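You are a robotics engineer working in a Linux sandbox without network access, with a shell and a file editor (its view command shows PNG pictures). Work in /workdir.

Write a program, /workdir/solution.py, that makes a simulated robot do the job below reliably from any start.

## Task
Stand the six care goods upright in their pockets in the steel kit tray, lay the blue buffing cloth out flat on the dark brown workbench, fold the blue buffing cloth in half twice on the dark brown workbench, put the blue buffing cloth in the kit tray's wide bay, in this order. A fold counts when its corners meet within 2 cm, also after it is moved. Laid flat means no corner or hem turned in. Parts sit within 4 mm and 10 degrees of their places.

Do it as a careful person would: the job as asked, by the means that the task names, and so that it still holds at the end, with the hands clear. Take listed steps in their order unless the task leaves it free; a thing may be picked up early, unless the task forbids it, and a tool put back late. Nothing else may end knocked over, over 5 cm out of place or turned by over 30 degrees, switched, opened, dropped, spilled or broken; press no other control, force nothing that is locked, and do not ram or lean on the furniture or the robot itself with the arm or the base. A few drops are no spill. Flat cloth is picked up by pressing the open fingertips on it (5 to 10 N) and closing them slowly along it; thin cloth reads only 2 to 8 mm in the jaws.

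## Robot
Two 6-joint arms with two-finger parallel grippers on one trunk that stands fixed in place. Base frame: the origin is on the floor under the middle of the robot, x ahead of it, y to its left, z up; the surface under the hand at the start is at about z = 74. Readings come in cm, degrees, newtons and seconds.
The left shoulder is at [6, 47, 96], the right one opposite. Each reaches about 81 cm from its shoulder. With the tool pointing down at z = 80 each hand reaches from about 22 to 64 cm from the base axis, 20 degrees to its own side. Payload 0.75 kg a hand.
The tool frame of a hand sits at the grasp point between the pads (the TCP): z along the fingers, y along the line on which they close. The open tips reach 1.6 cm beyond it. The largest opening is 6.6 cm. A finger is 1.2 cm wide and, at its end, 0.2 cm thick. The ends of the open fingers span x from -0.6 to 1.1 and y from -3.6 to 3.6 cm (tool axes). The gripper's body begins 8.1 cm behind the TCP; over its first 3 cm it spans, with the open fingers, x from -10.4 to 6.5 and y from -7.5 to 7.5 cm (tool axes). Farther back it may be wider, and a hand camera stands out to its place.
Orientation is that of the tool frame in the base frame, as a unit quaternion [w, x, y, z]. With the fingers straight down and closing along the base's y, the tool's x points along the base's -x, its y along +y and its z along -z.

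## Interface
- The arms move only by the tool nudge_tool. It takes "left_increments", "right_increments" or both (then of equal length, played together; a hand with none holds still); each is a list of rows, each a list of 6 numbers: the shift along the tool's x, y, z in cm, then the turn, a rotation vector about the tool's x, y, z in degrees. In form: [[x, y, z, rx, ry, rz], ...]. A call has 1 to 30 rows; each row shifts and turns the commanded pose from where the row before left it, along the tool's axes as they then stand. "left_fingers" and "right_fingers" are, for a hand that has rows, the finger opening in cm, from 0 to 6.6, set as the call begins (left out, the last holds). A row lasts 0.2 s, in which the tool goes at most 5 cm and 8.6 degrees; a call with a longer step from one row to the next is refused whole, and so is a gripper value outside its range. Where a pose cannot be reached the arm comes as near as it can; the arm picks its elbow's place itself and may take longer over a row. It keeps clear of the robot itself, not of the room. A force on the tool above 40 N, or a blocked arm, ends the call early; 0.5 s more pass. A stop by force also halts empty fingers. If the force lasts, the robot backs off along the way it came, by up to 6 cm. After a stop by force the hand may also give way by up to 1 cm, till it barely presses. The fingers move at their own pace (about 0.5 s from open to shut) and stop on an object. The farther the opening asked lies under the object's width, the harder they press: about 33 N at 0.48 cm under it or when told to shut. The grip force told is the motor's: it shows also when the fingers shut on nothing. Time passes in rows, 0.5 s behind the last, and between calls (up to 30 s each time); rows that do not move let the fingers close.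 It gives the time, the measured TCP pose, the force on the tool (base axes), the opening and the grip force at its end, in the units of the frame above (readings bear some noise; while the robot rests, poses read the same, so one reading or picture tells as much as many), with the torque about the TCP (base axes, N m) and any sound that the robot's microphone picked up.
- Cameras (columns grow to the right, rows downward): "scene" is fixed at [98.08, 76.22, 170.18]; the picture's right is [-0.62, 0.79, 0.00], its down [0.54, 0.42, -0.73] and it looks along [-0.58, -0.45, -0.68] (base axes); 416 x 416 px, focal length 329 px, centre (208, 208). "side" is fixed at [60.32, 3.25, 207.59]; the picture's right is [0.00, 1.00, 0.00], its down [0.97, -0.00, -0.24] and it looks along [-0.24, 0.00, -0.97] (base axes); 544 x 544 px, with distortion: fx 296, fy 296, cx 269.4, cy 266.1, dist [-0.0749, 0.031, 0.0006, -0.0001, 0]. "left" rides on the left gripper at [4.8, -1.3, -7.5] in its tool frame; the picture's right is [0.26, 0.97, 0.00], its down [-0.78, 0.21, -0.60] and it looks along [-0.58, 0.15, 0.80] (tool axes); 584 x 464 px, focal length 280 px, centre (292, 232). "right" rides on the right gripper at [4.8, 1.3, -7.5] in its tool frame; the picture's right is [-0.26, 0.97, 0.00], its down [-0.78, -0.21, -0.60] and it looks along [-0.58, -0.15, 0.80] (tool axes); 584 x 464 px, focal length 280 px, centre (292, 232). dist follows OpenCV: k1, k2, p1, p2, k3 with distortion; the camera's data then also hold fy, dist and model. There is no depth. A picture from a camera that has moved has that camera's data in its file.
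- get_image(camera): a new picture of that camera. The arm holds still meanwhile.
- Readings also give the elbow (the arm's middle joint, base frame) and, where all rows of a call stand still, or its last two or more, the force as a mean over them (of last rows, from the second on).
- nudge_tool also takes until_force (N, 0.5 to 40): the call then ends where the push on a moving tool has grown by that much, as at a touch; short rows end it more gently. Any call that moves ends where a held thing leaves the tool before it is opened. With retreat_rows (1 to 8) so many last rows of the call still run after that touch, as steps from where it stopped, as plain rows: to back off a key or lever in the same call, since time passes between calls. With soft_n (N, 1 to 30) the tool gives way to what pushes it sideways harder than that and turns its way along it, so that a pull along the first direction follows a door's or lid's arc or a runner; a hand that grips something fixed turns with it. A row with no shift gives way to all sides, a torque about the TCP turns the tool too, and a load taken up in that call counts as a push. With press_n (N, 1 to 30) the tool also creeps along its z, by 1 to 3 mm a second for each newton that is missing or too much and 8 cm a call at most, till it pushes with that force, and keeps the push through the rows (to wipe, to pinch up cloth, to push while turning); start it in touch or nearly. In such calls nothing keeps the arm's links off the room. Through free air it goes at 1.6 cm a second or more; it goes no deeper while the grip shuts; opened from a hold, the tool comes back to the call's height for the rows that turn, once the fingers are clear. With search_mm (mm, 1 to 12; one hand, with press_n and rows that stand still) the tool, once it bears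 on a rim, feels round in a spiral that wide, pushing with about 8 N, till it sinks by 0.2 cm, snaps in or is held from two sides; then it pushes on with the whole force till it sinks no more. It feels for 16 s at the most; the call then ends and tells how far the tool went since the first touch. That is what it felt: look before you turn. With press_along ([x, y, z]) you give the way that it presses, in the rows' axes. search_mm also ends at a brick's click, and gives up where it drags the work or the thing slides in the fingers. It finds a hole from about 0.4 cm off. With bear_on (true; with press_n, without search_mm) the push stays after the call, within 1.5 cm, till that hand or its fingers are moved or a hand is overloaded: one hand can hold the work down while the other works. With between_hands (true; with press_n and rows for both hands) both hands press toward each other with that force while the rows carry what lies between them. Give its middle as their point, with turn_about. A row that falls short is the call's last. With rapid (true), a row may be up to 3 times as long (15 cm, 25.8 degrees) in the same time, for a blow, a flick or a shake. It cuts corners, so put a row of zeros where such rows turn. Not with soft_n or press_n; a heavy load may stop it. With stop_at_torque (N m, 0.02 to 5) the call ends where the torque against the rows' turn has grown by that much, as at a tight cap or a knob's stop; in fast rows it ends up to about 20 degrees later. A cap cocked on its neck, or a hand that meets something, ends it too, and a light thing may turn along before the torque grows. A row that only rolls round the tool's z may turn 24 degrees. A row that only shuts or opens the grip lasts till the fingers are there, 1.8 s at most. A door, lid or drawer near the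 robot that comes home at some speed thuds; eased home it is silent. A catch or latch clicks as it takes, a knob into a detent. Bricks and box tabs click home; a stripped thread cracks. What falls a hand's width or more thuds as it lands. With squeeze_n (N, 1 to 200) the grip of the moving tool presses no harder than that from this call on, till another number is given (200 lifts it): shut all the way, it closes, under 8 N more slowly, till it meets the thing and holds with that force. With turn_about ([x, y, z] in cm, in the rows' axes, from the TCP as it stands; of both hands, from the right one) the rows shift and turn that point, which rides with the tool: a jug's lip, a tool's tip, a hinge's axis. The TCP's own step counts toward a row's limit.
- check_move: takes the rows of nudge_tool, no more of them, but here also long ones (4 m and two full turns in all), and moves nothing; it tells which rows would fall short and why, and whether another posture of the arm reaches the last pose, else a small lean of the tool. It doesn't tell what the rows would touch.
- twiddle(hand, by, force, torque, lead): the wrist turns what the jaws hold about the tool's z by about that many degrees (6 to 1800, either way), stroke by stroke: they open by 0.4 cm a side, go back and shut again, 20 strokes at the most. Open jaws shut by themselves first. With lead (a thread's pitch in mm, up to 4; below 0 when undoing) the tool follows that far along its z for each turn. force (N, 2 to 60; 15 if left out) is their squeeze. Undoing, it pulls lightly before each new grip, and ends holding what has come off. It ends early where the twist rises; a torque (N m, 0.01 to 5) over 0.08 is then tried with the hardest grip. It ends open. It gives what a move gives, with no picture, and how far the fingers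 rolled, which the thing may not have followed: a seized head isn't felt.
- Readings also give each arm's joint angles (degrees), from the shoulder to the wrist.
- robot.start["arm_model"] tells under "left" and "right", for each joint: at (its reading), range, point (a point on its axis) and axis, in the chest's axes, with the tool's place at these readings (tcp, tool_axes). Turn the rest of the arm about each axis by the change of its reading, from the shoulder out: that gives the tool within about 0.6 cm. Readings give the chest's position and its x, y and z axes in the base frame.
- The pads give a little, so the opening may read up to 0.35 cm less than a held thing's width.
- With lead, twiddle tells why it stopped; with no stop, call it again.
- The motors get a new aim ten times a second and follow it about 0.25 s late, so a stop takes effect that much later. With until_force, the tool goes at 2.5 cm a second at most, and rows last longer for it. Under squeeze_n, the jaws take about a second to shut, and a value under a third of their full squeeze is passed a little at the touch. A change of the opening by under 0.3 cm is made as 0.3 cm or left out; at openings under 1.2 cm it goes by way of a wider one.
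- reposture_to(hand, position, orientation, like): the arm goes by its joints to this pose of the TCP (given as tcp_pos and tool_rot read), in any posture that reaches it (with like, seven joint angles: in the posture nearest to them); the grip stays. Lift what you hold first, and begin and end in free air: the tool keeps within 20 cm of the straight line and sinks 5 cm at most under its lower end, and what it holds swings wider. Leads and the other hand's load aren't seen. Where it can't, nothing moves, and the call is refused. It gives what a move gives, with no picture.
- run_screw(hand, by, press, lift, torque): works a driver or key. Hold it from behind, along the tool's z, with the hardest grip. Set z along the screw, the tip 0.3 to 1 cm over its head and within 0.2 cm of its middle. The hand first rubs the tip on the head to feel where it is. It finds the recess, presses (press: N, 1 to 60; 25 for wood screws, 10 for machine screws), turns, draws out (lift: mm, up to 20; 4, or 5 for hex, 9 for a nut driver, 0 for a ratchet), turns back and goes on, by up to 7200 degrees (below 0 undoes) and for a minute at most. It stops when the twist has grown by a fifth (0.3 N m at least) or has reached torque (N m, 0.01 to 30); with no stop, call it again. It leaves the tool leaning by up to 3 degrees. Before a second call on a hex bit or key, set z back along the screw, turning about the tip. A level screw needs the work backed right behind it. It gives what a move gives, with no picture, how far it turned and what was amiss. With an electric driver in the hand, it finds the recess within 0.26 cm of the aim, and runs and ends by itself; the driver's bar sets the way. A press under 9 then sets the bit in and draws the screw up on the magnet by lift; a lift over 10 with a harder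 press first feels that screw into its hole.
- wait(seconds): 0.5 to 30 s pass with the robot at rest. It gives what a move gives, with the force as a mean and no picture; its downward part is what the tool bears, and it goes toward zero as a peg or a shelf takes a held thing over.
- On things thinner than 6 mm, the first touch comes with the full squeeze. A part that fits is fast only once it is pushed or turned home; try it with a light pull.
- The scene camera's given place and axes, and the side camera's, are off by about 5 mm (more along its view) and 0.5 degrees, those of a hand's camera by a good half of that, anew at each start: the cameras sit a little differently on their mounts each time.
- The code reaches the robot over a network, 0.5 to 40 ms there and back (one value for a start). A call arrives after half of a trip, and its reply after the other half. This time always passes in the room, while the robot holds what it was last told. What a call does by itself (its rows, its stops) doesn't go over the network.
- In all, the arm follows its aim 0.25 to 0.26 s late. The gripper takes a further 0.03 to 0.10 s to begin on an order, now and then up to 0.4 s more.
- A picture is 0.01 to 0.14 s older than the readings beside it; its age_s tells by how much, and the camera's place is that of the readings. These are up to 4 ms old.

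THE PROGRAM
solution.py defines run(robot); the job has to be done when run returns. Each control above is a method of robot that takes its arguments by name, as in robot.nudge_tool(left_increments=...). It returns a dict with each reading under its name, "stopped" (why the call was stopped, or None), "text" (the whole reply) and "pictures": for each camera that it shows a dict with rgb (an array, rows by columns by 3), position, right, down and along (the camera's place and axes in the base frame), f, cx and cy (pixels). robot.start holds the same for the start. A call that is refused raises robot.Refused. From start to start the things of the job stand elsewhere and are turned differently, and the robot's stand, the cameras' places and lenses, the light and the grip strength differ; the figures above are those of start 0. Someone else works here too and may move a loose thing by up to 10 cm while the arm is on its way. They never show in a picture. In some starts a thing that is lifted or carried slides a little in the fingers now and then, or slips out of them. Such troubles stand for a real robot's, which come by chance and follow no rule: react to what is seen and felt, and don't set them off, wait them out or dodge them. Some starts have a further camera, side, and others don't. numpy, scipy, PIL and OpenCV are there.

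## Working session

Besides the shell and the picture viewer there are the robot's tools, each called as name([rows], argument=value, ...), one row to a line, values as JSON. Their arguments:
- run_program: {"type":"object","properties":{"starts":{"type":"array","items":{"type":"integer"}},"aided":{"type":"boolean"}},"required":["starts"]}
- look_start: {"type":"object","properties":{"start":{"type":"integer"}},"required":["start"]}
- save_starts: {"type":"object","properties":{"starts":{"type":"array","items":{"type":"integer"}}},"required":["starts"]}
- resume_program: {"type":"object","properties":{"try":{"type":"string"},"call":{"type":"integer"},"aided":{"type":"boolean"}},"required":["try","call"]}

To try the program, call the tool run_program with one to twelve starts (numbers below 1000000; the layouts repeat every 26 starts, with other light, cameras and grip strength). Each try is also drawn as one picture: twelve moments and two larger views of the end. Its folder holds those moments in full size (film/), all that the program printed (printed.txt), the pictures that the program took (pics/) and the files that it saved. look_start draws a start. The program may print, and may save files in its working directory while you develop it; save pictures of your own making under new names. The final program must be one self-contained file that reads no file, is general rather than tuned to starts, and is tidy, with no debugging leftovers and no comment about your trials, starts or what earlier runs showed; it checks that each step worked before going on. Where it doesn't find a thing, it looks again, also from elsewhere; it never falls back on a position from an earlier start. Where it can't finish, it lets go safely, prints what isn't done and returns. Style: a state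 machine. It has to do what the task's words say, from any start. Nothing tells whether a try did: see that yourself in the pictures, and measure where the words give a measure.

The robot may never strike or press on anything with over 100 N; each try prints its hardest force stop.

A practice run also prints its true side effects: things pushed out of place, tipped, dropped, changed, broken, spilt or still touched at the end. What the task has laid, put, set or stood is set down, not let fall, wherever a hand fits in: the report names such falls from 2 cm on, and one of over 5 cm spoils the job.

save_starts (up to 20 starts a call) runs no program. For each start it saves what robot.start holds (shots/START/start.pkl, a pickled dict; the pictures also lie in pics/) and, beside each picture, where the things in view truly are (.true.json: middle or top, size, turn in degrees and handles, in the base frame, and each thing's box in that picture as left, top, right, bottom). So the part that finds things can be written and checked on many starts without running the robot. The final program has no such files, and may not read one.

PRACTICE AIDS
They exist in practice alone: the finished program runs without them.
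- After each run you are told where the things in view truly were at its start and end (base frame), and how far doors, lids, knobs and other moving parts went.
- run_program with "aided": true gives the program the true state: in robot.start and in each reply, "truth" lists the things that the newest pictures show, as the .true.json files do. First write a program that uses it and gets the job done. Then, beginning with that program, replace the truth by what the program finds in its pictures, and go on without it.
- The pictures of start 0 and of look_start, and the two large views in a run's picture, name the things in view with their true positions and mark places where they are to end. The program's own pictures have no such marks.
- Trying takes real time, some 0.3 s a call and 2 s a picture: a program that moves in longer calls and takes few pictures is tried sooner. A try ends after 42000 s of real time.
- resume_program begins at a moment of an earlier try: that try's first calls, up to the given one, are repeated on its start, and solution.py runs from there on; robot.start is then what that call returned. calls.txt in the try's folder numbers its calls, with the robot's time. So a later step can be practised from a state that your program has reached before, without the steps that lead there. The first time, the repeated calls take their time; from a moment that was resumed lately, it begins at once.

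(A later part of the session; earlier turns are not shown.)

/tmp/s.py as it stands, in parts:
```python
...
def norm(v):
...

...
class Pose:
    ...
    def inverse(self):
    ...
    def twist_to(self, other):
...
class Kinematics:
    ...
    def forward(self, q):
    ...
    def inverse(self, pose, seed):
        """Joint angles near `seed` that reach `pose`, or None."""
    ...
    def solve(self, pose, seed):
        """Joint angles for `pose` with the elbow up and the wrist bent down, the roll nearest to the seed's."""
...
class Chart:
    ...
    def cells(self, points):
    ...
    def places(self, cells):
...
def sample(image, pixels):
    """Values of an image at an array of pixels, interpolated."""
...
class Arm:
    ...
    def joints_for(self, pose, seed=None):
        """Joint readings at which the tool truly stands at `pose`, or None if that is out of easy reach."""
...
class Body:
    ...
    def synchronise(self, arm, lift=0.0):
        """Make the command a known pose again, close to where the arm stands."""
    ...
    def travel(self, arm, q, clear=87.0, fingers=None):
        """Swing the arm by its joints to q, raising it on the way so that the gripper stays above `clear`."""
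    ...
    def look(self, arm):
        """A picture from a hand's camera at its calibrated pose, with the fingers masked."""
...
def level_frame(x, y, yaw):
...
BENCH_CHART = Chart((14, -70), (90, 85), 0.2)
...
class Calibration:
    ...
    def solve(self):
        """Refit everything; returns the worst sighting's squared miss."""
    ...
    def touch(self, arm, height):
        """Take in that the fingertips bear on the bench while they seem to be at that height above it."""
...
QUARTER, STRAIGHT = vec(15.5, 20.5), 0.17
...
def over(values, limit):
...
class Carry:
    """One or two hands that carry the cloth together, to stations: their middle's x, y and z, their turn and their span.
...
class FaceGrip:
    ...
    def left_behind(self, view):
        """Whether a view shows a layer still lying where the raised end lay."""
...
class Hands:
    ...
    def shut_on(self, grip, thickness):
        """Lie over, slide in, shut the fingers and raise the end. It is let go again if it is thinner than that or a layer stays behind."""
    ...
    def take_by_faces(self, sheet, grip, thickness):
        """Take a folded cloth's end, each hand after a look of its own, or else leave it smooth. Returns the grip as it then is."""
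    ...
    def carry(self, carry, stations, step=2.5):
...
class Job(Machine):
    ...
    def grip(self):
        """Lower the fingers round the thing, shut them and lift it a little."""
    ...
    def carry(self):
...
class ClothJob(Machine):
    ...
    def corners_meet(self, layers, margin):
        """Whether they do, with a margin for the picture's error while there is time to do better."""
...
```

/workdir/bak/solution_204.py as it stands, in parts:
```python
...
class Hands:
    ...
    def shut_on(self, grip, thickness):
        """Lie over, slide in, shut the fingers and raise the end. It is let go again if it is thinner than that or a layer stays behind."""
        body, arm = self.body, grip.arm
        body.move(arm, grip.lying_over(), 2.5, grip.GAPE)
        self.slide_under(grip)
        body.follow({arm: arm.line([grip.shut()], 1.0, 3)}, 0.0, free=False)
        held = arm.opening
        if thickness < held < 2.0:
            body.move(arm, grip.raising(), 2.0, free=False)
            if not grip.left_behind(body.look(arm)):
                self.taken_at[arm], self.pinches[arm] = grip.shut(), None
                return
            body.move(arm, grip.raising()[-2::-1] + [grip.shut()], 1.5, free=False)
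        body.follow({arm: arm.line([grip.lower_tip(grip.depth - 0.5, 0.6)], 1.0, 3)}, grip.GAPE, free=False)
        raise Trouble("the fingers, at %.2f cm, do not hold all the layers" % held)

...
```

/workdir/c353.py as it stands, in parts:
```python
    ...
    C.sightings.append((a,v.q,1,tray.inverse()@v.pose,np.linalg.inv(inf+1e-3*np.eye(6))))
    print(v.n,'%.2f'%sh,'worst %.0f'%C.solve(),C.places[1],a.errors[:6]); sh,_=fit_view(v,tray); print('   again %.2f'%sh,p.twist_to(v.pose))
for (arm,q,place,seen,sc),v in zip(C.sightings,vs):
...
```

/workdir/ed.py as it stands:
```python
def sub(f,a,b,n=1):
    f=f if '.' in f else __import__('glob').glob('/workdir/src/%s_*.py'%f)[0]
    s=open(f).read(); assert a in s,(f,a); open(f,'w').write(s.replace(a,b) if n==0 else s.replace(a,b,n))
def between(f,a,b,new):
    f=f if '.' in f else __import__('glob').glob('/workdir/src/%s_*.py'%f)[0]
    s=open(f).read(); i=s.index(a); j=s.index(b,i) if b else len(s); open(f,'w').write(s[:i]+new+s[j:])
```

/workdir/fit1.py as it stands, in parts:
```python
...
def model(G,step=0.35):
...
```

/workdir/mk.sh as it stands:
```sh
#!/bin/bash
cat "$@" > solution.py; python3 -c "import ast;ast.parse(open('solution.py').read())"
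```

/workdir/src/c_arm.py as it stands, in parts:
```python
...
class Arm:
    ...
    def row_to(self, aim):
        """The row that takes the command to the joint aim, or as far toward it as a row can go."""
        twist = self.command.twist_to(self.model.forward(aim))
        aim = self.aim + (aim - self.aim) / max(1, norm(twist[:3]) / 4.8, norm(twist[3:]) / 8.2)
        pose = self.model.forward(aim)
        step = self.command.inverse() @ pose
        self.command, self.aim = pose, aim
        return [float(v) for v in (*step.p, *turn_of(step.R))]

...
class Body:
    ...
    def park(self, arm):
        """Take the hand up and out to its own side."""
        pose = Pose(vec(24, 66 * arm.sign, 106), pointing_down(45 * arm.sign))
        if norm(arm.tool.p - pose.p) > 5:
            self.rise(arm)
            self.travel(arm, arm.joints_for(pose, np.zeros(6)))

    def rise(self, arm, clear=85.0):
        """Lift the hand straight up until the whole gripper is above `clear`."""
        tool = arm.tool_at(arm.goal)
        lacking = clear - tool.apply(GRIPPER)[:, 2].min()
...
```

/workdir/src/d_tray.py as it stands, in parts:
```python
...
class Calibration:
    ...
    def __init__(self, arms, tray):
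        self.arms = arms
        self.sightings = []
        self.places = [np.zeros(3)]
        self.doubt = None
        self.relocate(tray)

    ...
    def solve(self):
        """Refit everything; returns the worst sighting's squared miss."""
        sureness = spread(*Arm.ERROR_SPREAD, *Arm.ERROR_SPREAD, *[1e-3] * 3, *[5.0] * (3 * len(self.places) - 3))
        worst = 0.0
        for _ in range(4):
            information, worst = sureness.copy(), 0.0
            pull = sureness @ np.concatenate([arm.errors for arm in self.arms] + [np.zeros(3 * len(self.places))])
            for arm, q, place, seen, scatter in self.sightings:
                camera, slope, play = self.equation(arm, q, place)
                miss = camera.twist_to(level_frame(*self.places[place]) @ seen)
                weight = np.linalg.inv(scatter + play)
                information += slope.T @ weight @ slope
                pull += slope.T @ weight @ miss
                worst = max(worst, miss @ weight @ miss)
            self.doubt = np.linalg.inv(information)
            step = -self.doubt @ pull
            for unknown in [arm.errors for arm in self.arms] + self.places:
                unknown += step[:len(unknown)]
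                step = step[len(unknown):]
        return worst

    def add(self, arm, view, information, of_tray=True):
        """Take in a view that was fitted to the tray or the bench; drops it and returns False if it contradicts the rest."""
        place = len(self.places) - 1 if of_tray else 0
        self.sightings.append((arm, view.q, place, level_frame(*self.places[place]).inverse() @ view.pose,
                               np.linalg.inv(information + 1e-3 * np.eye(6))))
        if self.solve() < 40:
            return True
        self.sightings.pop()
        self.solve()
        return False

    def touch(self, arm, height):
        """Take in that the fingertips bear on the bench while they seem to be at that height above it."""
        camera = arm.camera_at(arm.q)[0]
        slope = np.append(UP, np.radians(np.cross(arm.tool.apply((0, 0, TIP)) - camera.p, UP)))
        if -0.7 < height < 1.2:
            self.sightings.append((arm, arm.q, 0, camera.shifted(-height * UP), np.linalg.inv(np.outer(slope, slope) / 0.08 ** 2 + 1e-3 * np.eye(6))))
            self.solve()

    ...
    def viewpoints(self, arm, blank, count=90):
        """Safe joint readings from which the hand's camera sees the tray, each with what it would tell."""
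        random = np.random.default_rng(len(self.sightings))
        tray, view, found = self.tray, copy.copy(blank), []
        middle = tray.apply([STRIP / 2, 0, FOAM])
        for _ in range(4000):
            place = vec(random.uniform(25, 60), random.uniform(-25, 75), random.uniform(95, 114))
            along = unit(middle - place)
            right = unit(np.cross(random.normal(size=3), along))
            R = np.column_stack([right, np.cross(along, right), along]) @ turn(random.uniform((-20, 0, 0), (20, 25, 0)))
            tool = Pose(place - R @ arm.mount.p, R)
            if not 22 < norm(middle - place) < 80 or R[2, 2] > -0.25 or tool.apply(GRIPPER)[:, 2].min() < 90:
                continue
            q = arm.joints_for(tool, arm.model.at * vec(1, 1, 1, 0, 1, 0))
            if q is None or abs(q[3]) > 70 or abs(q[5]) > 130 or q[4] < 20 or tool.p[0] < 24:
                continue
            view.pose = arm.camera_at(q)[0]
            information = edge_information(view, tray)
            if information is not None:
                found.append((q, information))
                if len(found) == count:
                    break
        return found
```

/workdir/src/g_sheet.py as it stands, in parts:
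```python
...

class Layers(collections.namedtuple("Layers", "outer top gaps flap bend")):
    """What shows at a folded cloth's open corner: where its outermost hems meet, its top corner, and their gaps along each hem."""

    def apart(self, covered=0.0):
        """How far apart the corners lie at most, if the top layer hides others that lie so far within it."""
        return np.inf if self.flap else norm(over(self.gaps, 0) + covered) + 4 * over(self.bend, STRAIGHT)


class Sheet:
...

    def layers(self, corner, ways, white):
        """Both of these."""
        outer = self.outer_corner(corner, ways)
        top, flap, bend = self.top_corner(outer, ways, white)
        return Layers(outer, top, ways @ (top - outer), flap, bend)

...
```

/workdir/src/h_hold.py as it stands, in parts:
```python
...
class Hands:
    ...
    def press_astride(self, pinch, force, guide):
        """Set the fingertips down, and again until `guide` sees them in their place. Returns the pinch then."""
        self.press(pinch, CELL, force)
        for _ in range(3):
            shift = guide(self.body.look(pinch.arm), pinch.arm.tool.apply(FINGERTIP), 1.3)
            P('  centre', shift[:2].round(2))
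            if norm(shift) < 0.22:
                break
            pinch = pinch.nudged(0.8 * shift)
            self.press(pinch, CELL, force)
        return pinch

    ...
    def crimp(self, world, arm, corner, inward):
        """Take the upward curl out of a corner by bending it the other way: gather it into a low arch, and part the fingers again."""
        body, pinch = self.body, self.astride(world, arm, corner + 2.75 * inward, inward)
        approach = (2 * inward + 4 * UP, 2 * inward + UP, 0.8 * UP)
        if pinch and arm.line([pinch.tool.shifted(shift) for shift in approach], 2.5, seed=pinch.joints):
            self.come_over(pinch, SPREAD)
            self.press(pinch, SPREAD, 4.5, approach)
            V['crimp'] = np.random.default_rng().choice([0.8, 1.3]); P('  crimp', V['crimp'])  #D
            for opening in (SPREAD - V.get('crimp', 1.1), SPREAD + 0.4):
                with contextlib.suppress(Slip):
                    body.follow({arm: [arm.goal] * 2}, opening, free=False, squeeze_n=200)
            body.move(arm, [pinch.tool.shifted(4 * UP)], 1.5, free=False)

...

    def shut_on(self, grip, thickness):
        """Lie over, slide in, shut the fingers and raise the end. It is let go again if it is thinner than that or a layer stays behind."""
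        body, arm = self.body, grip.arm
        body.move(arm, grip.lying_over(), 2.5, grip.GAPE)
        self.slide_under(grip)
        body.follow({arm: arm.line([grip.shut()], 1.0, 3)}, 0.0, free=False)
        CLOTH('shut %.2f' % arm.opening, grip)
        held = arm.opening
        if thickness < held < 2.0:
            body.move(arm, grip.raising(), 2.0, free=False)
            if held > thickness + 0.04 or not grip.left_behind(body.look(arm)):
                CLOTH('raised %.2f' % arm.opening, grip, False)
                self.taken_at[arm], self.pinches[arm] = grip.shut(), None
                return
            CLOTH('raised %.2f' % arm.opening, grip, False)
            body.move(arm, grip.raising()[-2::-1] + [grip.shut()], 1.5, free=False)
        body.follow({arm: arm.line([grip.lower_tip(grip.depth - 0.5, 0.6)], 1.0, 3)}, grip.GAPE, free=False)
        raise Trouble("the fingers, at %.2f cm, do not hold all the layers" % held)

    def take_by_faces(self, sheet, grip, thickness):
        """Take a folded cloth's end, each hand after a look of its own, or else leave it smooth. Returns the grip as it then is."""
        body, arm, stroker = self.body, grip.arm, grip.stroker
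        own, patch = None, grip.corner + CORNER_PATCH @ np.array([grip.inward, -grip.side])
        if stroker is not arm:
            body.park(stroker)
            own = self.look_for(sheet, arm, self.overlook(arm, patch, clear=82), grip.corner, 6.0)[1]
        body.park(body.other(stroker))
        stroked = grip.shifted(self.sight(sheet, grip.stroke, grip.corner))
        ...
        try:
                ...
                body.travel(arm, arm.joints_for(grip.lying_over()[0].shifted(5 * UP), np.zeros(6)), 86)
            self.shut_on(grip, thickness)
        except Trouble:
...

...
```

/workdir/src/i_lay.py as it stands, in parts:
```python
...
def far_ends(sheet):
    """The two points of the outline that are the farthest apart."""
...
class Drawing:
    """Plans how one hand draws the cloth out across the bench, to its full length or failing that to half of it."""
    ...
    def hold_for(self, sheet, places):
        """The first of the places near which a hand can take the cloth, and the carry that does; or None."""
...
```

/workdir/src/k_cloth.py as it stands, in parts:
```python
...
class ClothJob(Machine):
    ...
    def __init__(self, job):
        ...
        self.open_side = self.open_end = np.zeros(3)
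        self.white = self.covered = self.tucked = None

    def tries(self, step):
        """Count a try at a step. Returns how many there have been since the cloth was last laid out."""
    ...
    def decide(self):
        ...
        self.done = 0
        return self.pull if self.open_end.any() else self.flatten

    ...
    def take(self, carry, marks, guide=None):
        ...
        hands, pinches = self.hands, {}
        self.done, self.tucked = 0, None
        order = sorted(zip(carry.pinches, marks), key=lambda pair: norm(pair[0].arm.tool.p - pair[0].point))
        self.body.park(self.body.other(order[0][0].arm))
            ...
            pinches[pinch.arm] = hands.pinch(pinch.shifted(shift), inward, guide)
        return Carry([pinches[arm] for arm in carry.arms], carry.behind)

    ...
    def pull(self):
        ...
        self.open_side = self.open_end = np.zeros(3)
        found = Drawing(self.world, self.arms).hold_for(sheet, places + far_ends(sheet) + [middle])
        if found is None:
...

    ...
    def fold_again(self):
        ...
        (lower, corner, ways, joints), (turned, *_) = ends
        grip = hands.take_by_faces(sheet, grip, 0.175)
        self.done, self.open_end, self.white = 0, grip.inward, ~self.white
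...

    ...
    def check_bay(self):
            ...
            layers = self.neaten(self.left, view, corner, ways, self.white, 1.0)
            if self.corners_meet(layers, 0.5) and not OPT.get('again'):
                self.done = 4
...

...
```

View /workdir/v/a.jpg

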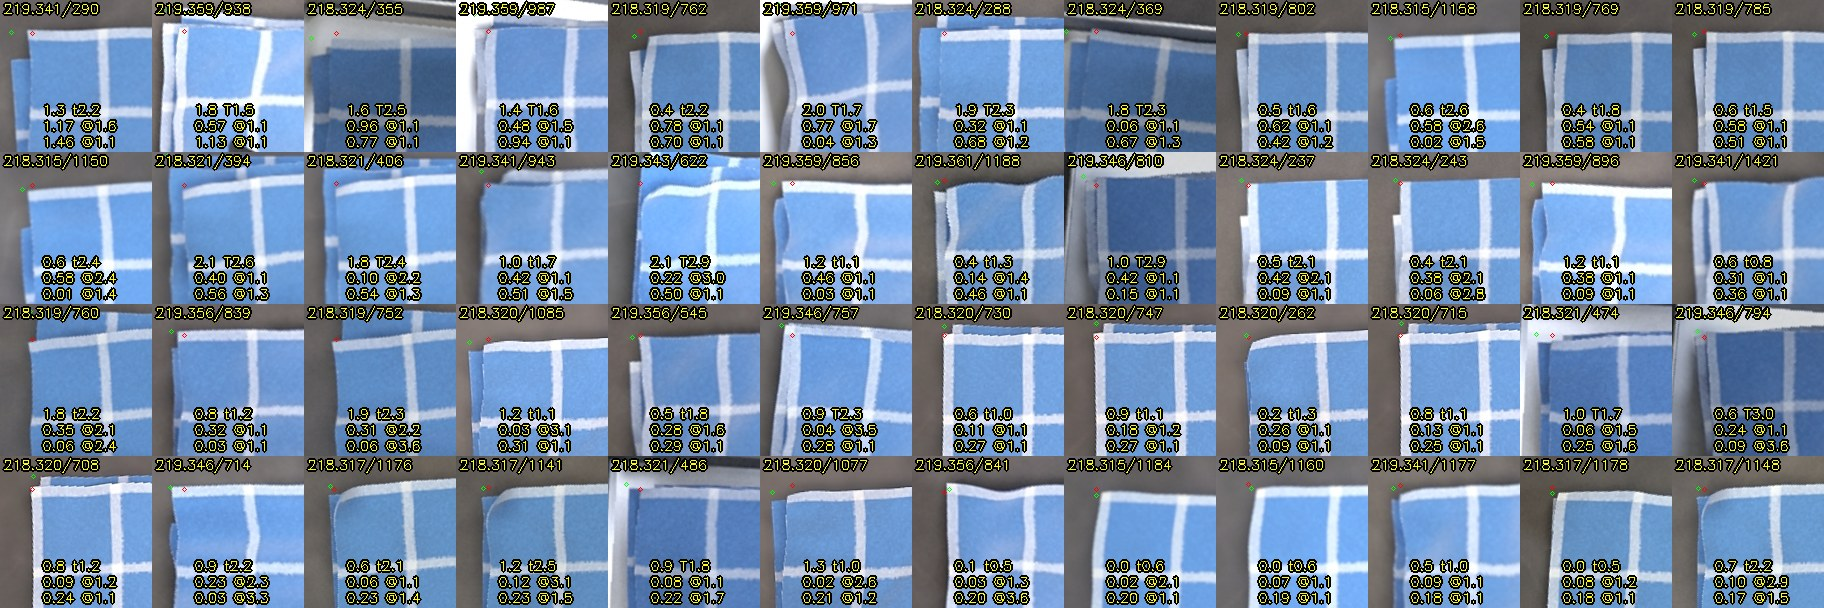

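```bash
cd /workdir && cat > e1.py <<'E'
from ed import *
sub('g','''"outer top gaps flap bend")):
    """What shows at a folded cloth's open corner: where its outermost hems meet, its top corner, and their gaps along each hem."""
''','''"outer top gaps flap bend short")):
    """What shows at a folded cloth's open corner: where its outermost hems meet, its top corner, their gaps along each hem, and its flaws."""
''')
sub('g','''norm(over(self.gaps, 0) + covered) + 4 * over(self.bend, STRAIGHT)''','''max(norm(over(self.gaps, 0) + covered) + 4 * over(self.bend, STRAIGHT), self.short)''')
sub('g','''    def layers(self, corner, ways, white):
        """Both of these."""
''','''    def stops_short(self, corner, way, along):
        """How far from a corner a step in the outline along its hem shows that a lower layer ends, or 0."""
        steps = np.arange(0.8, 4.0, 0.1)
        cloth = 0.1 * sample(self.likeness, BENCH_CHART.cells(corner + steps[:, None, None] * along + np.arange(-1, 1.5, 0.1)[:, None] * way)).sum(1)
        rises = cloth[6:] - cloth[:-6]
        return steps[4 + rises.argmax()] * (rises.max() - np.median(rises) > 0.19)

    def layers(self, corner, ways, white):
        """All of these."""
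''')
sub('g','ways @ (top - outer), flap, bend)','ways @ (top - outer), flap, bend, self.stops_short(outer, *ways))')
sub('h','if held > thickness + 0.04 or not grip.left_behind(body.look(arm)):','if not grip.left_behind(body.look(arm)):')
sub('c','''        twist = self.command.twist_to(self.model.forward(aim))
        aim = self.aim + (aim - self.aim) / max(1, norm(twist[:3]) / 4.8, norm(twist[3:]) / 8.2)
''','''        for _ in range(3):
            twist = self.command.twist_to(self.model.forward(aim))
            aim = self.aim + (aim - self.aim) / max(1, norm(twist[:3]) / 4.8, norm(twist[3:]) / 8.2)
''')
sub('c','''        """Take the hand up and out to its own side."""
''','''        """Take the hand up and out to its own side. If it misses that place, the command has gone astray."""
''')
sub('c','''            self.travel(arm, arm.joints_for(pose, np.zeros(6)))

''','''            self.travel(arm, arm.joints_for(pose, np.zeros(6)))
            if np.abs(arm.q - arm.goal).max() > 1.0:
                self.synchronise(arm)

''')
between('d','''        """Take in a view that was fitted''','''    def touch(''','''        """Take in a view that was fitted to the tray or the bench. If the sightings then disagree, drop the odd one out and return False."""
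        place = len(self.places) - 1 if of_tray else 0
        self.sightings.append((arm, view.q, place, level_frame(*self.places[place]).inverse() @ view.pose,
                               np.linalg.inv(information + 1e-3 * np.eye(6))))
        if self.solve() < 40:
            return True
        sightings = self.sightings

        def miss_without(odd):
            self.sightings = [sighting for sighting in sightings if sighting is not odd]
            return self.solve()

        miss_without(min(sightings, key=miss_without))
        return False

''')
sub('d','''        self.sightings = []
''','''        self.sightings, self.touches = [], collections.deque(maxlen=80)
''')
sub('d','for arm, q, place, seen, scatter in self.sightings:','for arm, q, place, seen, scatter in [*self.sightings, *self.touches]:')
sub('d','self.sightings.append((arm, arm.q, 0,','self.touches.append((arm, arm.q, 0,')
sub('d','np.random.default_rng(len(self.sightings))','np.random.default_rng()')
sub('k','''        self.done, self.tucked = 0, None
''','''        self.done, self.tucked, self.misses = 0, None, self.misses + 1
''')
sub('k','''        self.white = self.covered = self.tucked = None
''','''        self.white = self.covered = self.tucked = None
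        self.misses = 0
''')
sub('k','''        return Carry([pinches[arm] for arm in carry.arms], carry.behind)''','''        self.misses = 0
        return Carry([pinches[arm] for arm in carry.arms], carry.behind)''')
sub('k','return self.pull if self.open_end.any() else self.flatten','return self.pull if self.open_end.any() or self.misses % 3 == 2 else self.flatten')
sub('k','''        found = Drawing(self.world, self.arms).hold_for(sheet, places + far_ends(sheet) + [middle])''','''        found = Drawing(self.world, self.arms).hold_for(sheet, np.roll(places + far_ends(sheet) + [middle], -(self.misses // 2), axis=0))''')
sub('k','self.corners_meet(layers, 0.5)','self.corners_meet(layers, 0.25)')
E
python3 e1.py; grep -n "def hold_for" -A22 src/i_lay.py; grep -n "sightings" src/*.py | grep -v d_tray; grep -ah "behind" runs/21[89]_*/out.txt | awk '{print $4,$6}' | sort -n | tr '\n' ';'; echo; for f in runs/219_*/out.txt; do grep -a "CORNER" $f | awk '{k=$5 $6; if(prev!="" && $4=="seen") print last; last=$0; prev=k} END{print last}'; done | grep -o "missing.*" | awk '$2>0.85{print $2,$4,$6,$8}' | sort -n | tr '\n' ';'
```

```text
217:    def hold_for(self, sheet, places):
218-        """The first of the places near which a hand can take the cloth, and the carry that does; or None."""
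219-        for berths, place in itertools.product(self.choices, places):
220-            near = sheet.outline[np.linalg.norm(sheet.outline - place, axis=1) < 10]
221-            inward = unit((near - place).sum(0) + sheet.outline.mean(0) - place + vec(0.01, 0, 0))
222-            for arm in sorted(self.arms, key=lambda arm: norm(place - arm.shoulder)):
223-                for _, pinch in pinches_near(self.world, sheet, arm, place, inward)[:3]:
224-                    carry = Carry([pinch], pinch.point + 20 * inward)
225-                    if self.lay_among(berths, carry):
226-                        return place, carry
227-        return None
228-
229-
230-def high_lifting(carry, lay):
231-    """Stations that lift the cloth straight up before they take it anywhere."""
232-    start = lay.station(carry, lay.start, lay.hang + 3, 0)
233-    return [vec(*carry.station[:2], BENCH + lay.hang + 8, 0, 0), start + vec(0, 0, 5, 0, 0), start]
234-
235-
236-def face_grips(world, arms, corner, inward, side, sizes, askews):
237-    """The face grips at a corner that the first of the arms has reach and room for, each with its joints when it is in."""
238-    arm = arms[0]
239-    for askew, stroker, facing in itertools.product(askews, arms, (90 * arm.sign, -90 * arm.sign)):
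0.00 0.81;0.00 0.86;0.02 0.75;0.54 0.81;0.96 0.85;0.96 0.94;1.00 0.83;
0.86 c2 -0.7 0.1;0.86 c3 0.8 0.8;0.87 c1 2.6 0.1;0.90 c1 1.8 0.4;0.94 c3 0.4 0.1;0.99 c1 0.8 0.2;1.00 c1 1.1 0.1;1.00 c1 1.6 0.1;1.02 c1 2.9 0.1;1.08 c3 0.9 1.4;1.10 c3 0.5 1.4;1.12 c0 0.2 1.0;1.17 c1 0.8 0.3;1.18 c3 1.0 1.5;1.18 c3 2.0 0.1;1.19 c3 2.2 1.0;1.23 c3 2.2 0.1;1.27 c3 1.1 0.1;1.28 c3 1.8 1.0;1.28 c3 3.0 0.1;1.41 c3 2.1 0.2;1.41 c3 2.9 0.1;1.45 c1 0.8 1.3;1.48 c3 2.2 -1.6;1.49 c3 1.6 0.4;1.57 c3 0.9 1.5;1.63 c1 2.7 0.1;1.66 c1 1.9 1.7;1.67 c1 0.7 0.1;1.68 c1 2.7 0.8;1.72 c0 -0.0 0.4;1.74 c3 2.7 0.1;1.77 c3 2.6 1.8;1.95 c0 1.1 0.1;2.04 c1 3.0 1.4;2.07 c3 2.8 2.2;2.12 c0 0.6 0.3;2.18 c3 1.0 1.6;2.19 c0 3.4 0.1;2.29 c0 -0.4 0.3;2.33 c1 2.8 0.1;2.44 c3 1.7 0.2;2.50 c1 3.6 0.1;2.81 c2 4.8 0.1;4.85 c3 1.2 1.6;
```

```bash
cd /workdir && grep -ah -A1 "  behind" runs/{18,19,20,21}*/out.txt | python3 -c "
import sys,re
b=None;o=[]
for l in sys.stdin:
    m=re.search(r'behind (\S+)',l)
    if m: b=float(m[1]); continue
    m=re.search(r'raised (\S+) in \[(.*?)\].* z \[(.*?)\]',l)
    if m: o.append((b,m[1],min([float(z) for i,z in zip(m[2].split(),m[3].split()) if float(i)<15],default=-1)))
print(sorted(o))"; ./mk.sh src/[a-k]_*.py src/dev3.py; (time A=1 B=0.2 W=1 timeout 200 python3 -u sim.py 9 | tail -5 | cut -c1-200) 2>&1; sed -i 's/^    C.sightings.append.*/    ok=C.add(a,v,inf)/; s/print(v.n,/print(v.n,ok,/; /^for (arm,q/,$d' c353.py; python3 c353.py | grep -v again
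```

```text
[(0.0, '0.19', 5.8), (0.0, '0.34', 4.9), (0.0, '0.36', 5.4), (0.01, '0.23', 4.9), (0.02, '0.37', 5.2), (0.54, '0.33', 0.9), (0.96, '0.18', 0.6), (0.96, '0.20', 0.1), (1.0, '0.20', 0.1)]
Traceback (most recent call last):
  File "/workdir/sim.py", line 4, in <module>
    for _f in sorted(glob.glob('/workdir/src/[a-z]_*.py'))+['/workdir/src/dev3.py']: exec(compile(open(_f).read(),_f,'exec'))
                                                                                     ~~~~^^^^^^^^^^^^^^^^^^^^^^^^^^^^^^^^^^^^
  File "/workdir/src/a_base.py", line 24, in <module>
    from scipy import ndimage, spatial
  File "/workdir/nt.py", line 1, in <module>
    exec(open('ds.py').read())
         ~~~~^^^^^^^^^
FileNotFoundError: [Errno 2] No such file or directory: 'ds.py'

real	0m0.359s
user	0m0.247s
sys	0m0.062s
9 True 0.94 worst 0 [  35.16   46.38 -102.27] [-0.   -0.05  0.03 -2.75  3.22  3.68]
11 True 0.76 worst 1 [  34.87   46.07 -103.33] [ 0.   -0.99 -0.33 -1.81  4.34  3.22]
13 True 0.93 worst 9 [  35.92   45.91 -102.77] [ 0.14 -0.07 -1.53 -1.78  4.09  3.66]
16 False 0.98 worst 0 [ 36.65  45.86 -99.67] [ 0.   -0.25 -0.09 -1.01  2.82  5.75]
18 True 0.97 worst 4 [ 36.73  45.72 -99.53] [ 0.01 -0.19  0.05 -1.02  2.51  5.81]
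20 True 0.94 worst 7 [ 36.76  45.73 -99.6 ] [ 0.02 -0.1   0.02 -1.02  2.49  5.78]
23 True 0.96 worst 8 [ 36.78  45.74 -99.65] [ 0.01 -0.02 -0.09 -1.05  2.44  5.6 ]
```

```bash
cd /workdir && mv nt.py notch_eval.py; rm -rf __pycache__/nt.*; cat > e1.py <<'E'
from ed import *
sub('h','''    def shut_on(self, grip, thickness):
        """Lie over, slide in, shut the fingers and raise the end. It is let go again if it is thinner than that or a layer stays behind."""''','''    def shut_on(self, grip, least, plenty):
        """Lie over, slide in, shut the fingers and raise the end.

        It is let go again if it is thinner than `least`, or if it is thinner than `plenty` and a layer is seen to stay behind."""''')
sub('h','if thickness < held < 2.0:','if least < held < 2.0:')
sub('h','if not grip.left_behind(body.look(arm)):','if held > plenty or not grip.left_behind(body.look(arm)):')
sub('h','def take_by_faces(self, sheet, grip, thickness):','def take_by_faces(self, sheet, grip, least, plenty=np.inf):')
sub('h','self.shut_on(grip, thickness)','self.shut_on(grip, least, plenty)')
sub('k','grip, 0.175)','grip, 0.175, 0.215)')
E
python3 e1.py; ./mk.sh src/[a-k]_*.py src/dev3.py; (time A=1 B=0.2 W=1 timeout 200 python3 -u sim.py 9 2>&1| grep -a "STATE\|TROUBLE\|Error\|END" | tail -22 | cut -c1-200) 2>&1; cat strip.py | head -60
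```

```text
TROUBLE fold_again Error Traceback (most recent call last):
TROUBLE fold_again Error Traceback (most recent call last):
TROUBLE fold_again Error Traceback (most recent call last):
TROUBLE cramped [ 37.  -26.4  74. ]
END 0 {'laying': 5, ('grooming', 4): 1, ('grooming', 5): 1, ('first fold', 5): 1, ('second fold', 5): 4, 'trouble': 3} calls 252 sim 463 cpu 22

real	0m21.969s
user	0m21.744s
sys	0m0.343s
"""Builds the tidy single file from src/[a-k]_*.py and reports unused names."""
import ast,glob,re,sys,collections
s=''.join(open(f).read() for f in sorted(glob.glob('/workdir/src/[a-k]_*.py')))
s=re.sub(r"""V\.get\(['"]way['"]\) or ""","",s)
s=re.sub(r"""V\.get\(['"]\w+['"], ([^()]+)\)""",r"\1",s)
s=re.sub(r""" and not OPT\.get\('\w+'\)""","",s)
lines=[l for l in s.split('\n') if not l.endswith('#D') and not re.match(r'\s*(P\(|CLOTH\(|SHOW\(|CORNER\(|EXTRA\(|WHY\[|LOG\[)',l)]
s='\n'.join(lines).rstrip('\n')+'\n'
tree=ast.parse(s)
for w in re.findall(r'\b(?:P|CLOTH|SHOW|CORNER|LAYERS|EXTRA|true|open)\(|\b(?:WHY|LOG|V|OPT|SPY)\b[\[.]|truth',s): print('LEFTOVER',w)
used=collections.Counter()
for n in ast.walk(tree):
    if isinstance(n,ast.Name) and isinstance(n.ctx,ast.Load): used[n.id]+=1
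    if isinstance(n,ast.Attribute) and isinstance(n.ctx,ast.Load): used[n.attr]+=1
import builtins
top=set()
for n in ast.walk(tree):
    names=[]
    if isinstance(n,(ast.FunctionDef,ast.ClassDef)): names=[n.name]
    if isinstance(n,(ast.Import,ast.ImportFrom)): names=[a.asname or a.name for a in n.names]
    if isinstance(n,ast.Attribute) and isinstance(n.ctx,ast.Store): names=[n.attr]
    for x in names:
        if not used[x] and not x.startswith('__'): print('UNUSED',x,n.lineno)
for n in tree.body:
    if isinstance(n,(ast.FunctionDef,ast.ClassDef)): top.add(n.name)
    elif isinstance(n,(ast.Import,ast.ImportFrom)): top|={a.asname or a.name for a in n.names}
    else:
        for m in ast.walk(n):
            if isinstance(m,ast.Name) and isinstance(m.ctx,ast.Store):
                top.add(m.id)
                if not used[m.id]: print('UNUSED',m.id,n.lineno)
fs=[n for n in tree.body if isinstance(n,ast.FunctionDef)]+[m for n in tree.body if isinstance(n,ast.ClassDef) for m in n.body if isinstance(m,ast.FunctionDef)]
for f in fs:
    st={m.id for m in ast.walk(f) if isinstance(m,ast.Name) and isinstance(m.ctx,ast.Store)}|{m.arg for m in ast.walk(f) if isinstance(m,ast.arg)}|{m.name for m in ast.walk(f) if isinstance(m,(ast.FunctionDef,ast.ExceptHandler)) and m is not f and m.name}
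    ld={m.id for m in ast.walk(f) if isinstance(m,ast.Name) and isinstance(m.ctx,ast.Load)}
    for x in st-ld-{'_','self'}: print('UNUSED LOCAL',f.name,x)
    for x in ld-st-top-set(dir(builtins)): print('UNDEFINED',f.name,x)
print(len(lines),'lines; longest',max(map(len,lines)),'; over 140:',sum(len(l)>140 for l in lines))
open(sys.argv[1] if len(sys.argv)>1 else '/workdir/solution.py','w').write(s)
```

```bash
cd /workdir && grep -n "shut_on\|take_by_faces\|Layers(" sim.py | cut -c1-220
```

```text
64:Sheet.layers=lambda s,c,*a:Layers(c,c,np.zeros(2),False,float(os.environ.get('B',0))); FaceGrip.left_behind=lambda *a:False; hem_ahead=lambda *a:None; Sheet.to_middle=lambda *a:np.zeros(3); LAYERS=lambda *a:None
```

```bash
cd /workdir && sed -i "64s/float(os.environ.get('B',0)))/float(os.environ.get('B',0)),0.0)/" sim.py; (A=1 B=0.2 W=1 timeout 200 python3 -u sim.py 9 2>&1| tail -12 | cut -c1-200) 2>&1; python3 tl.py 219 | cut -c1-700; cat fun.py
```

```text
== layout 9 tray [37.7 30.6] -90 table [ 60.  -20.5]
END 0 {} calls 18 sim 34 cpu 2
== 219_start341 CLOTH@40 (.21) pull@67 (.4) ends@94 (.52) hem@137 (.87) again@183 (1) [flat 0.99] (.99) 
   F1@256 way-1 (.51) g1.1/2.2 before 1.3/2.2 before 0.1/1.1 shut0.25 laid 2.6/2.2 patted 2.5/2.4 (.26) pull@332 (.34) ends@354 (.45) hem@388 (.6) hem@432 (.87) again@478 (.85) again@517 (.95) {589:groom the cloth does not lie as it was seen} (.95) [flat 0.95] (.95) over@654 (.82) again@685 (.97) [flat 0.97] (.97) over@770 {780:turn_over the cloth does not lie as it was seen} (.9) (.94) [flat 0.94] (.94) 
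   F1@875 way1 (.49) g1.2/1.7 before 1.5F/1.2 before 1.5F/1.2 before 1.6F/1.2 before 1.3/0.9 before 1.0/1.7 shut0.25 laid 1.8/3.0 patted 1.6/2.5 patted 1.6/2.0 patted 1.8/2.0 (.26) pull@1006 (.48) hem@1030 {1042:spread the right hand does not get hold of the cloth} (.48) hem@1050 (.97) [flat 0.98] (.98) 
   F1@1135 way1 (.5) g1./1.1 before 0.4/1.0 before 0.4/1.0 before 0.4/1.1 shut0.25 laid 4.3F/9.2 patted 6.5F/9.8 patted 5.7F/9.3 patted 5.1F/9.5 (.27) pull@1242 (.35) ends@1262 (.6) hem@1306 (.98) [flat 0.97] (.97) 
   F1@1385 way1 (.51) g0.8/2.4 before 0.6/0.8 before 0.4/2.4 shut0.19 laid 2.0F/3.3 patted 1.8F/2.3 patted 1.7F/2.1 patted 1.7/2.1 (.27) TIME END 0 ['stand the brush in its pocket', 'stand the real 4704.092673540115 began Mon Jan  4 05:45:42 2
== 219_start343 CLOTH@41 (.19) pull@63 (.48) ends@84 (.54) hem@123 (.74) hem@159 (.98) [flat 0.98] (.98) over@251 (.81) again@289 {312:nudge_tool stopped in row 3 (right hand): the held thing left } {313:spread the right hand does not get hold of the cloth} (.77) hem@326 (.97) {402:groom the cloth does not lie as it was seen} (.98) [flat 0.99] (.99) over@455 (.97) [flat 0.99] (.99) 
   F1@531 way1 (.5) g0.4/1. before 0.3/0.4 before 0.6/1.0 shut0.25 laid 0.8F/11.5 patted 0.4F/12.3 patted 2.2/2.9 (.27) pull@626 (.53) hem@649 (.42) pull@685 (.35) ends@707 (.49) hem@746 {759:spread the right hand does not get hold of the cloth} (.49) hem@767 (.53) ends@808 (.41) hem@848 (.97) [flat 0.97] (.97) 
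   F1@933 way-1 (.5) g1.2/1.7 hem@975 (.61) pull@1015 (.44) ends@1037 (.53) hem@1075 (.87) again@1118 (.94) again@1168 (.98) [flat 0.98] (.98) over@1254 {1276:nudge_tool stopped in row 1 (left hand): the held thing left t} {1278:turn_over stopped in row 1 (left hand): the held thing left th} (.71) TIME END 0 ['stand the brush in its pocket', 'stand the real 4485.309170484543 began Mon Jan  4 05:45:19 2
== 219_start346 CLOTH@41 (.2) pull@66 (.38) ends@88 (.78) again@124 (.74) hem@176 (1) [flat 1.0] (1) 
   F1@251 way-1 (.52) g0.8/2.9 hem@284 (.45) hem@323 (.5) hem@365 (.91) (.87) over@433 {440:nudge_tool stopped in row 3 (left hand): the held thing left t} (.8) again@472 (.98) [flat 0.98] (.98) 
   F1@551 way1 (.51) g0.7/2.3 hem@591 (1) [flat 0.99] (.99) 
   F1@669 way1 (.5) g0.9/2.2 before 0.9/2.2 before 0.4/0.9 shut0.31 laid 1.5/2.3 patted 0.9/2.3 (.27) STOW@764 shut0.43 [true 3.0] BAY beyond [-0.24 -1.03] laid 0.6/3.0 patted 0.9/2.9 (.26) pull@814 (.28) ends@834 (.43) hem@868 (.7) hem@909 (.78) over@949 {970:nudge_tool stopped in row 1 (left hand): the held thing left t} {972:turn_over stopped in row 1 (left hand): the held thing left th} (.47) ends@988 (.52) pull@1021 (.33) ends@1044 (.47) pull@1078 (.39) ends@1099 (.48) pull@1131 (.3) ends@1155 (.54) TIME END 0 ['stand the brush in its pocket', 'stand the real 4438.792943239212 began Mon Jan  4 05:45:43 2
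== 219_start347 jarL jarL blockL brushL barL bottleL barL barL CLOTH@255 (.21) pull@274 (.29) {294:cramped [ 43.68 -23.64  74.  ]} pull@294 (.35) ends@320 (.52) hem@358 (.79) over@399 (.64) hem@434 (.87) (.86) over@506 (.75) hem@540 (.91) (.91) over@616 (.8) again@649 (.98) [flat 0.99] (.99) 
   F1@725 way-1 (.5) g0.7/1. before 0.3/0.7 before 0.2/1.0 shut0.22 laid 1.5/1.5 patted 1.5/1.6 (.26) STOW@813 {821:nudge_tool stopped in row 1 (left hand): the held thing left t} shut0.38 [true 8.4] BAY beyond [-0.07 -1.57] laid 2.2/8.4 patted 1.6F/9.1 patted 4.9/8.3 (.23) pull@876 (.27) ends@901 {919:nudge_tool stopped in row 26 (left hand): the held thing left } {921:spread stopped in row 26 (left hand): the held thing left the } (.29) ends@938 {955:nudge_tool stopped in row 17 (right hand): the held thing left} {957:spread stopped in row 17 (right hand): the held thing left the} (.46) hem@973 (.44) pull@1014 (.39) hem@1036 (.96) [flat 0.97] (.97) over@1120 (.83) again@1155 {1163:spread t
   F1@1259 way1 (.49) g1.6/1.6 hem@1292 (.97) [flat 0.97] (.97) 
   F1@1370 way1 (.49) g0.9/1.8 TIME END 0 [] {'laying': 23, ('wiping', 8): 1, ('wiping real 4582.914746284485 began Mon Jan  4 05:45:43 2
== 219_start350 CLOTH@41 (.19) pull@65 (.38) hem@84 (.74) hem@121 (.98) [flat 0.99] (.99) over@202 (.83) again@233 (.98) [flat 0.99] (.99) 
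   F1@307 way-1 (.51) g0.7/0.8 before 0.3/0.7 before 0.3/0.8 shut0.22 laid 1.7F/1.8 patted 1.6/1.4 (.26) STOW@391 shut0.32 {415:stow the fingers, at 0.32 cm, do not hold all the layers} (.26) STOW@424 shut0.41 [true 1.0] BAY beyond [-0.62 -0.97] laid 1.4/1.0 patted 1.2/0.9 (.27) pull@474 {482:nudge_tool row 1 steps farther than a row can; nothing moved} {487:nudge_tool row 1 steps farther than a row can; nothing moved} (.41) ends@505 (.56) hem@544 {568:spread the right hand does not get hold of the cloth} (.56) hem@581 (.62) {619:cramped [39.82 -8.42 74.  ]} ends@619 (.55) hem@654 (.79) again@693 (.99) [flat 0.99] (.99) 
   F1@778 way-1 (.51) g0.4/1. before 0.6/0.4 before 0.4/1.0 shut0.27 laid 1.5F/2.4 patted 1.3/1.2 (.26) STOW@864 shut0.41 [true 9.2] BAY beyond [-0.65 -1.56] laid 1.4F/9.2 patted 1.3/9.2 (.24) pull@913 {915:pull the left hand does not reach the cloth} (.24) pull@921 (.54) ends@943 (.56) hem@984 (.87) (.87) over@1050 (.87) again@1079 (.98) [flat 0.99] (.99) over@1168 (.81) again@1199 (.89) (.91) TIME END 0 ['stand the brush in its pocket', 'stand the real 4498.035774469376 began Mon Jan  4 05:45:20 2
== 219_start353 {23:calibrate_left the tray is not where it was seen} {40:calibrate_left the tray is not where it was seen} {66:calibrate_left the tray is not where it was seen} {83:calibrate_left the tray is not where it was seen} {100:calibrate_left the tray is not where it was seen} {126:calibrate_left the tray is not where it was seen} {143:calibrate_left the tray is not where it was seen} {160:calibrate_left the tray is not where it was seen} {186:calibrate_left the tray is not where it was seen} {203:calibrate_left the tray is not where it was seen} {220:calibrate_left the tray is not where it was seen} {246:calibrate_left the tray is not where it was seen}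 {263:calibrate_left the tray
== 219_start356 CLOTH@39 (.18) pull@60 (.38) ends@83 (.81) again@120 (.93) [flat 0.95] (.95) 
   F1@213 way-1 (.5) g0.5/0.6 before 0.3/0.5 before 0.7/0.6 shut0.24 laid 2.2/1.9 patted 1.8/1.5 (.26) STOW@302 shut0.40 [true 1.9] BAY beyond [-1.14 -1.33] laid 2.8F/1.9 patted 2.1/1.2 (.26) pull@346 {351:nudge_tool row 1 steps farther than a row can; nothing moved} {358:nudge_tool row 1 steps farther than a row can; nothing moved} (.17) {376:cramped [41.12 -5.99 74.  ]} pull@376 (.36) ends@397 (.53) hem@436 (.96) [flat 0.95] (.95) 
   F1@511 way1 (.5) g0.6/1.8 before 0.5/1.8 before 0.5/0.6 shut0.24 laid 2.5F/2.0 patted 2.4/2.0 (.26) pull@591 (.52) ends@613 (.51) hem@650 (.75) hem@684 (.97) [flat 0.97] (.97) 
   F1@763 way1 (.51) g0.5/0.9 before 1.4F/0.9 before 1.4F/0.8 before 1.0/1.2 {832:fold_again the cloth does not lie as it was seen} (.5) before 0.9/1.2 before 0.3/0.5 shut0.24 laid 1.7F/1.6 patted 1.3F/1.5 patted 1.0F/1.3 patted 1.2F/1.4 (.26) pull@908 (.37) hem@930 (.35) pull@982 (.45) hem@1004 (.63) hem@1046 (.86) over@1091 (.74) hem@1125 (.89) (.92) [flat 0.93] (.93) 
   F1@1256 way-1 (.5) g2.4/3.6 TIME END 0 ['stand the brush in its pocket', 'stand the real 4563.373265504837 began Mon Jan  4 05:45:20 2
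== 219_start357 CLOTH@41 (.19) pull@64 (.3) ends@85 (.45) pull@120 (.38) ends@144 (.45) hem@185 {210:spread the cloth has left the fingers} (.41) hem@224 {249:spread the left hand does not get hold of the cloth} (.4) ends@262 (.6) hem@301 {323:spread the left hand does not get hold of the cloth} (.59) hem@336 {362:spread the left hand does not get hold of the cloth} (.58) hem@375 {399:spread the left hand does not get hold of the cloth} (.58) hem@410 {435:spread the left hand does not get hold of the cloth} (.56) hem@446 {469:spread the left hand does not get hold of the cloth} (.55) hem@479 {504:spread the left hand does not get hold of the cloth} (.55) hem@515 {541:spread the left hand doe
== 219_start359 CLOTH@42 (.18) pull@67 (.35) ends@91 (.4) hem@127 (.39) pull@164 (.31) ends@183 (.53) hem@222 (.88) again@257 (.96) [flat 0.97] (.97) over@335 (.81) again@367 (.97) [flat 0.97] (.97) 
   F1@445 way-1 (.5) g0.5/0.9 hem@475 (.94) [flat 0.95] (.95) over@562 (.82) again@595 (.94) [flat 0.98] (.98) 
   F1@694 way1 (.47) g0.5/3.1 hem@733 (.97) [flat 0.98] (.98) 
   F1@809 way1 (.5) g0.9/1.1 before 1.2/1.1 before 0.4/0.9 shut0.18 {888:fold_again the fingers, at 0.18 cm, do not hold all the layers} (.5) before 1.3/1.1 before 0.2/0.7 shut0.28 laid 2.4F/1.7 patted 1.8/1.5 (.26) STOW@943 shut0.43 [true 1.7] BAY beyond [ 0.38 -0.1 ] laid 2.0/1.7 patted 1.4/1.6 (.26) pull@991 (.59) ends@1015 (.54) hem@1053 (.92) (.89) over@1115 (.85) again@1150 {1166:nudge_tool stopped in row 3 (left hand): the held thing left t} (1) {1205:nudge_tool stopped in row 12 (right hand): the force on the to} {1206:groom stopped in row 12 (right hand): the force on the tool pa} (.99) [flat 0.98] (.98) 
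   F1@1257 way-1 (.5) g0.4/1.1 before 0.1/0.4 before 0.3/0.1 before 0.2/1.1 shut0.24 laid 1.7/2.4 patted 1.4/2.7 patted 1.0/2.0 patted 1.1/2.0 (.26) TIME END 0 ['stand the brush in its pocket', 'stand the real 4580.350187540054 began Mon Jan  4 05:45:40 2
== 219_start361 CLOTH@42 (.17) pull@64 (.42) ends@87 (.4) hem@124 (.7) hem@159 (.94) [flat 0.95] (.95) over@244 (.81) again@277 (.98) [flat 0.98] (.98) over@360 (.81) again@391 (.97) [flat 0.97] (.97) over@487 (.78) again@521 (.98) [flat 0.98] (.98) over@598 (.81) again@628 (.99) [flat 0.99] (.99) over@716 (.86) again@751 (.97) [flat 0.97] (.97) pull@836 (.45) ends@856 (.55) hem@892 (.72) hem@935 (.79) over@972 (.8) again@1005 (.92) (.93) again@1067 (.97) [flat 0.99] (.99) 
   F1@1151 way1 (.52) g0.9/1.3 before 0.4/1.3 before 0.2/0.9 shut0.23 laid 2.5/2.9 patted 2.3/2.5 patted 2.3/2.2 patted 2.1/2.3 (.27) pull@1258 (.49) ends@1280 (.58) hem@1317 (.97) [flat 0.97] (.97) TIME END 0 ['stand the brush in its pocket', 'stand the real 4534.700711011887 began Mon Jan  4 05:45:16 2
import sys,glob,re,collections
tot=collections.Counter()
for d in sorted(glob.glob('runs/%s_*'%sys.argv[1])):
    L=[l.rstrip('\n') for l in open(d+'/printed.txt')]; seq=''
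    ev=[(l.split()[-1],l.split()[0]) if re.match(r'\s*\d+ s ',l) else (l,'') for l in L]
    code=dict(spread='s',pull='p',turn_over='o',groom='g',fold_once=' F1',fold_again='F2',stow='ST',drag='dr',check_bay='BAY')
    for i,(e,t) in enumerate(ev):
        nxt=ev[i+1][0] if i+1<len(ev) else ''
        if e in('spread','turn_over') and nxt in('pull','spread'): continue
        if e in code: seq+=code[e]+('@'+t+' ' if len(code[e])>1 else ''); tot[e]+=1
        elif e.startswith('Trouble'):
            tot[re.sub(r'[\d.]+','#',e)]+=1
            seq+='(L%s)'%re.findall(r'[\d.]+',e)[0] if 'layers' in e else '!' if 'get hold' in e else '?' if 'as it was' in e else '*'
        elif e.startswith('The four'): seq+='[%s] '%e.split()[-2]
    print(d[5:],seq,'\n')
for k,v in tot.most_common(): print(v,k)
```

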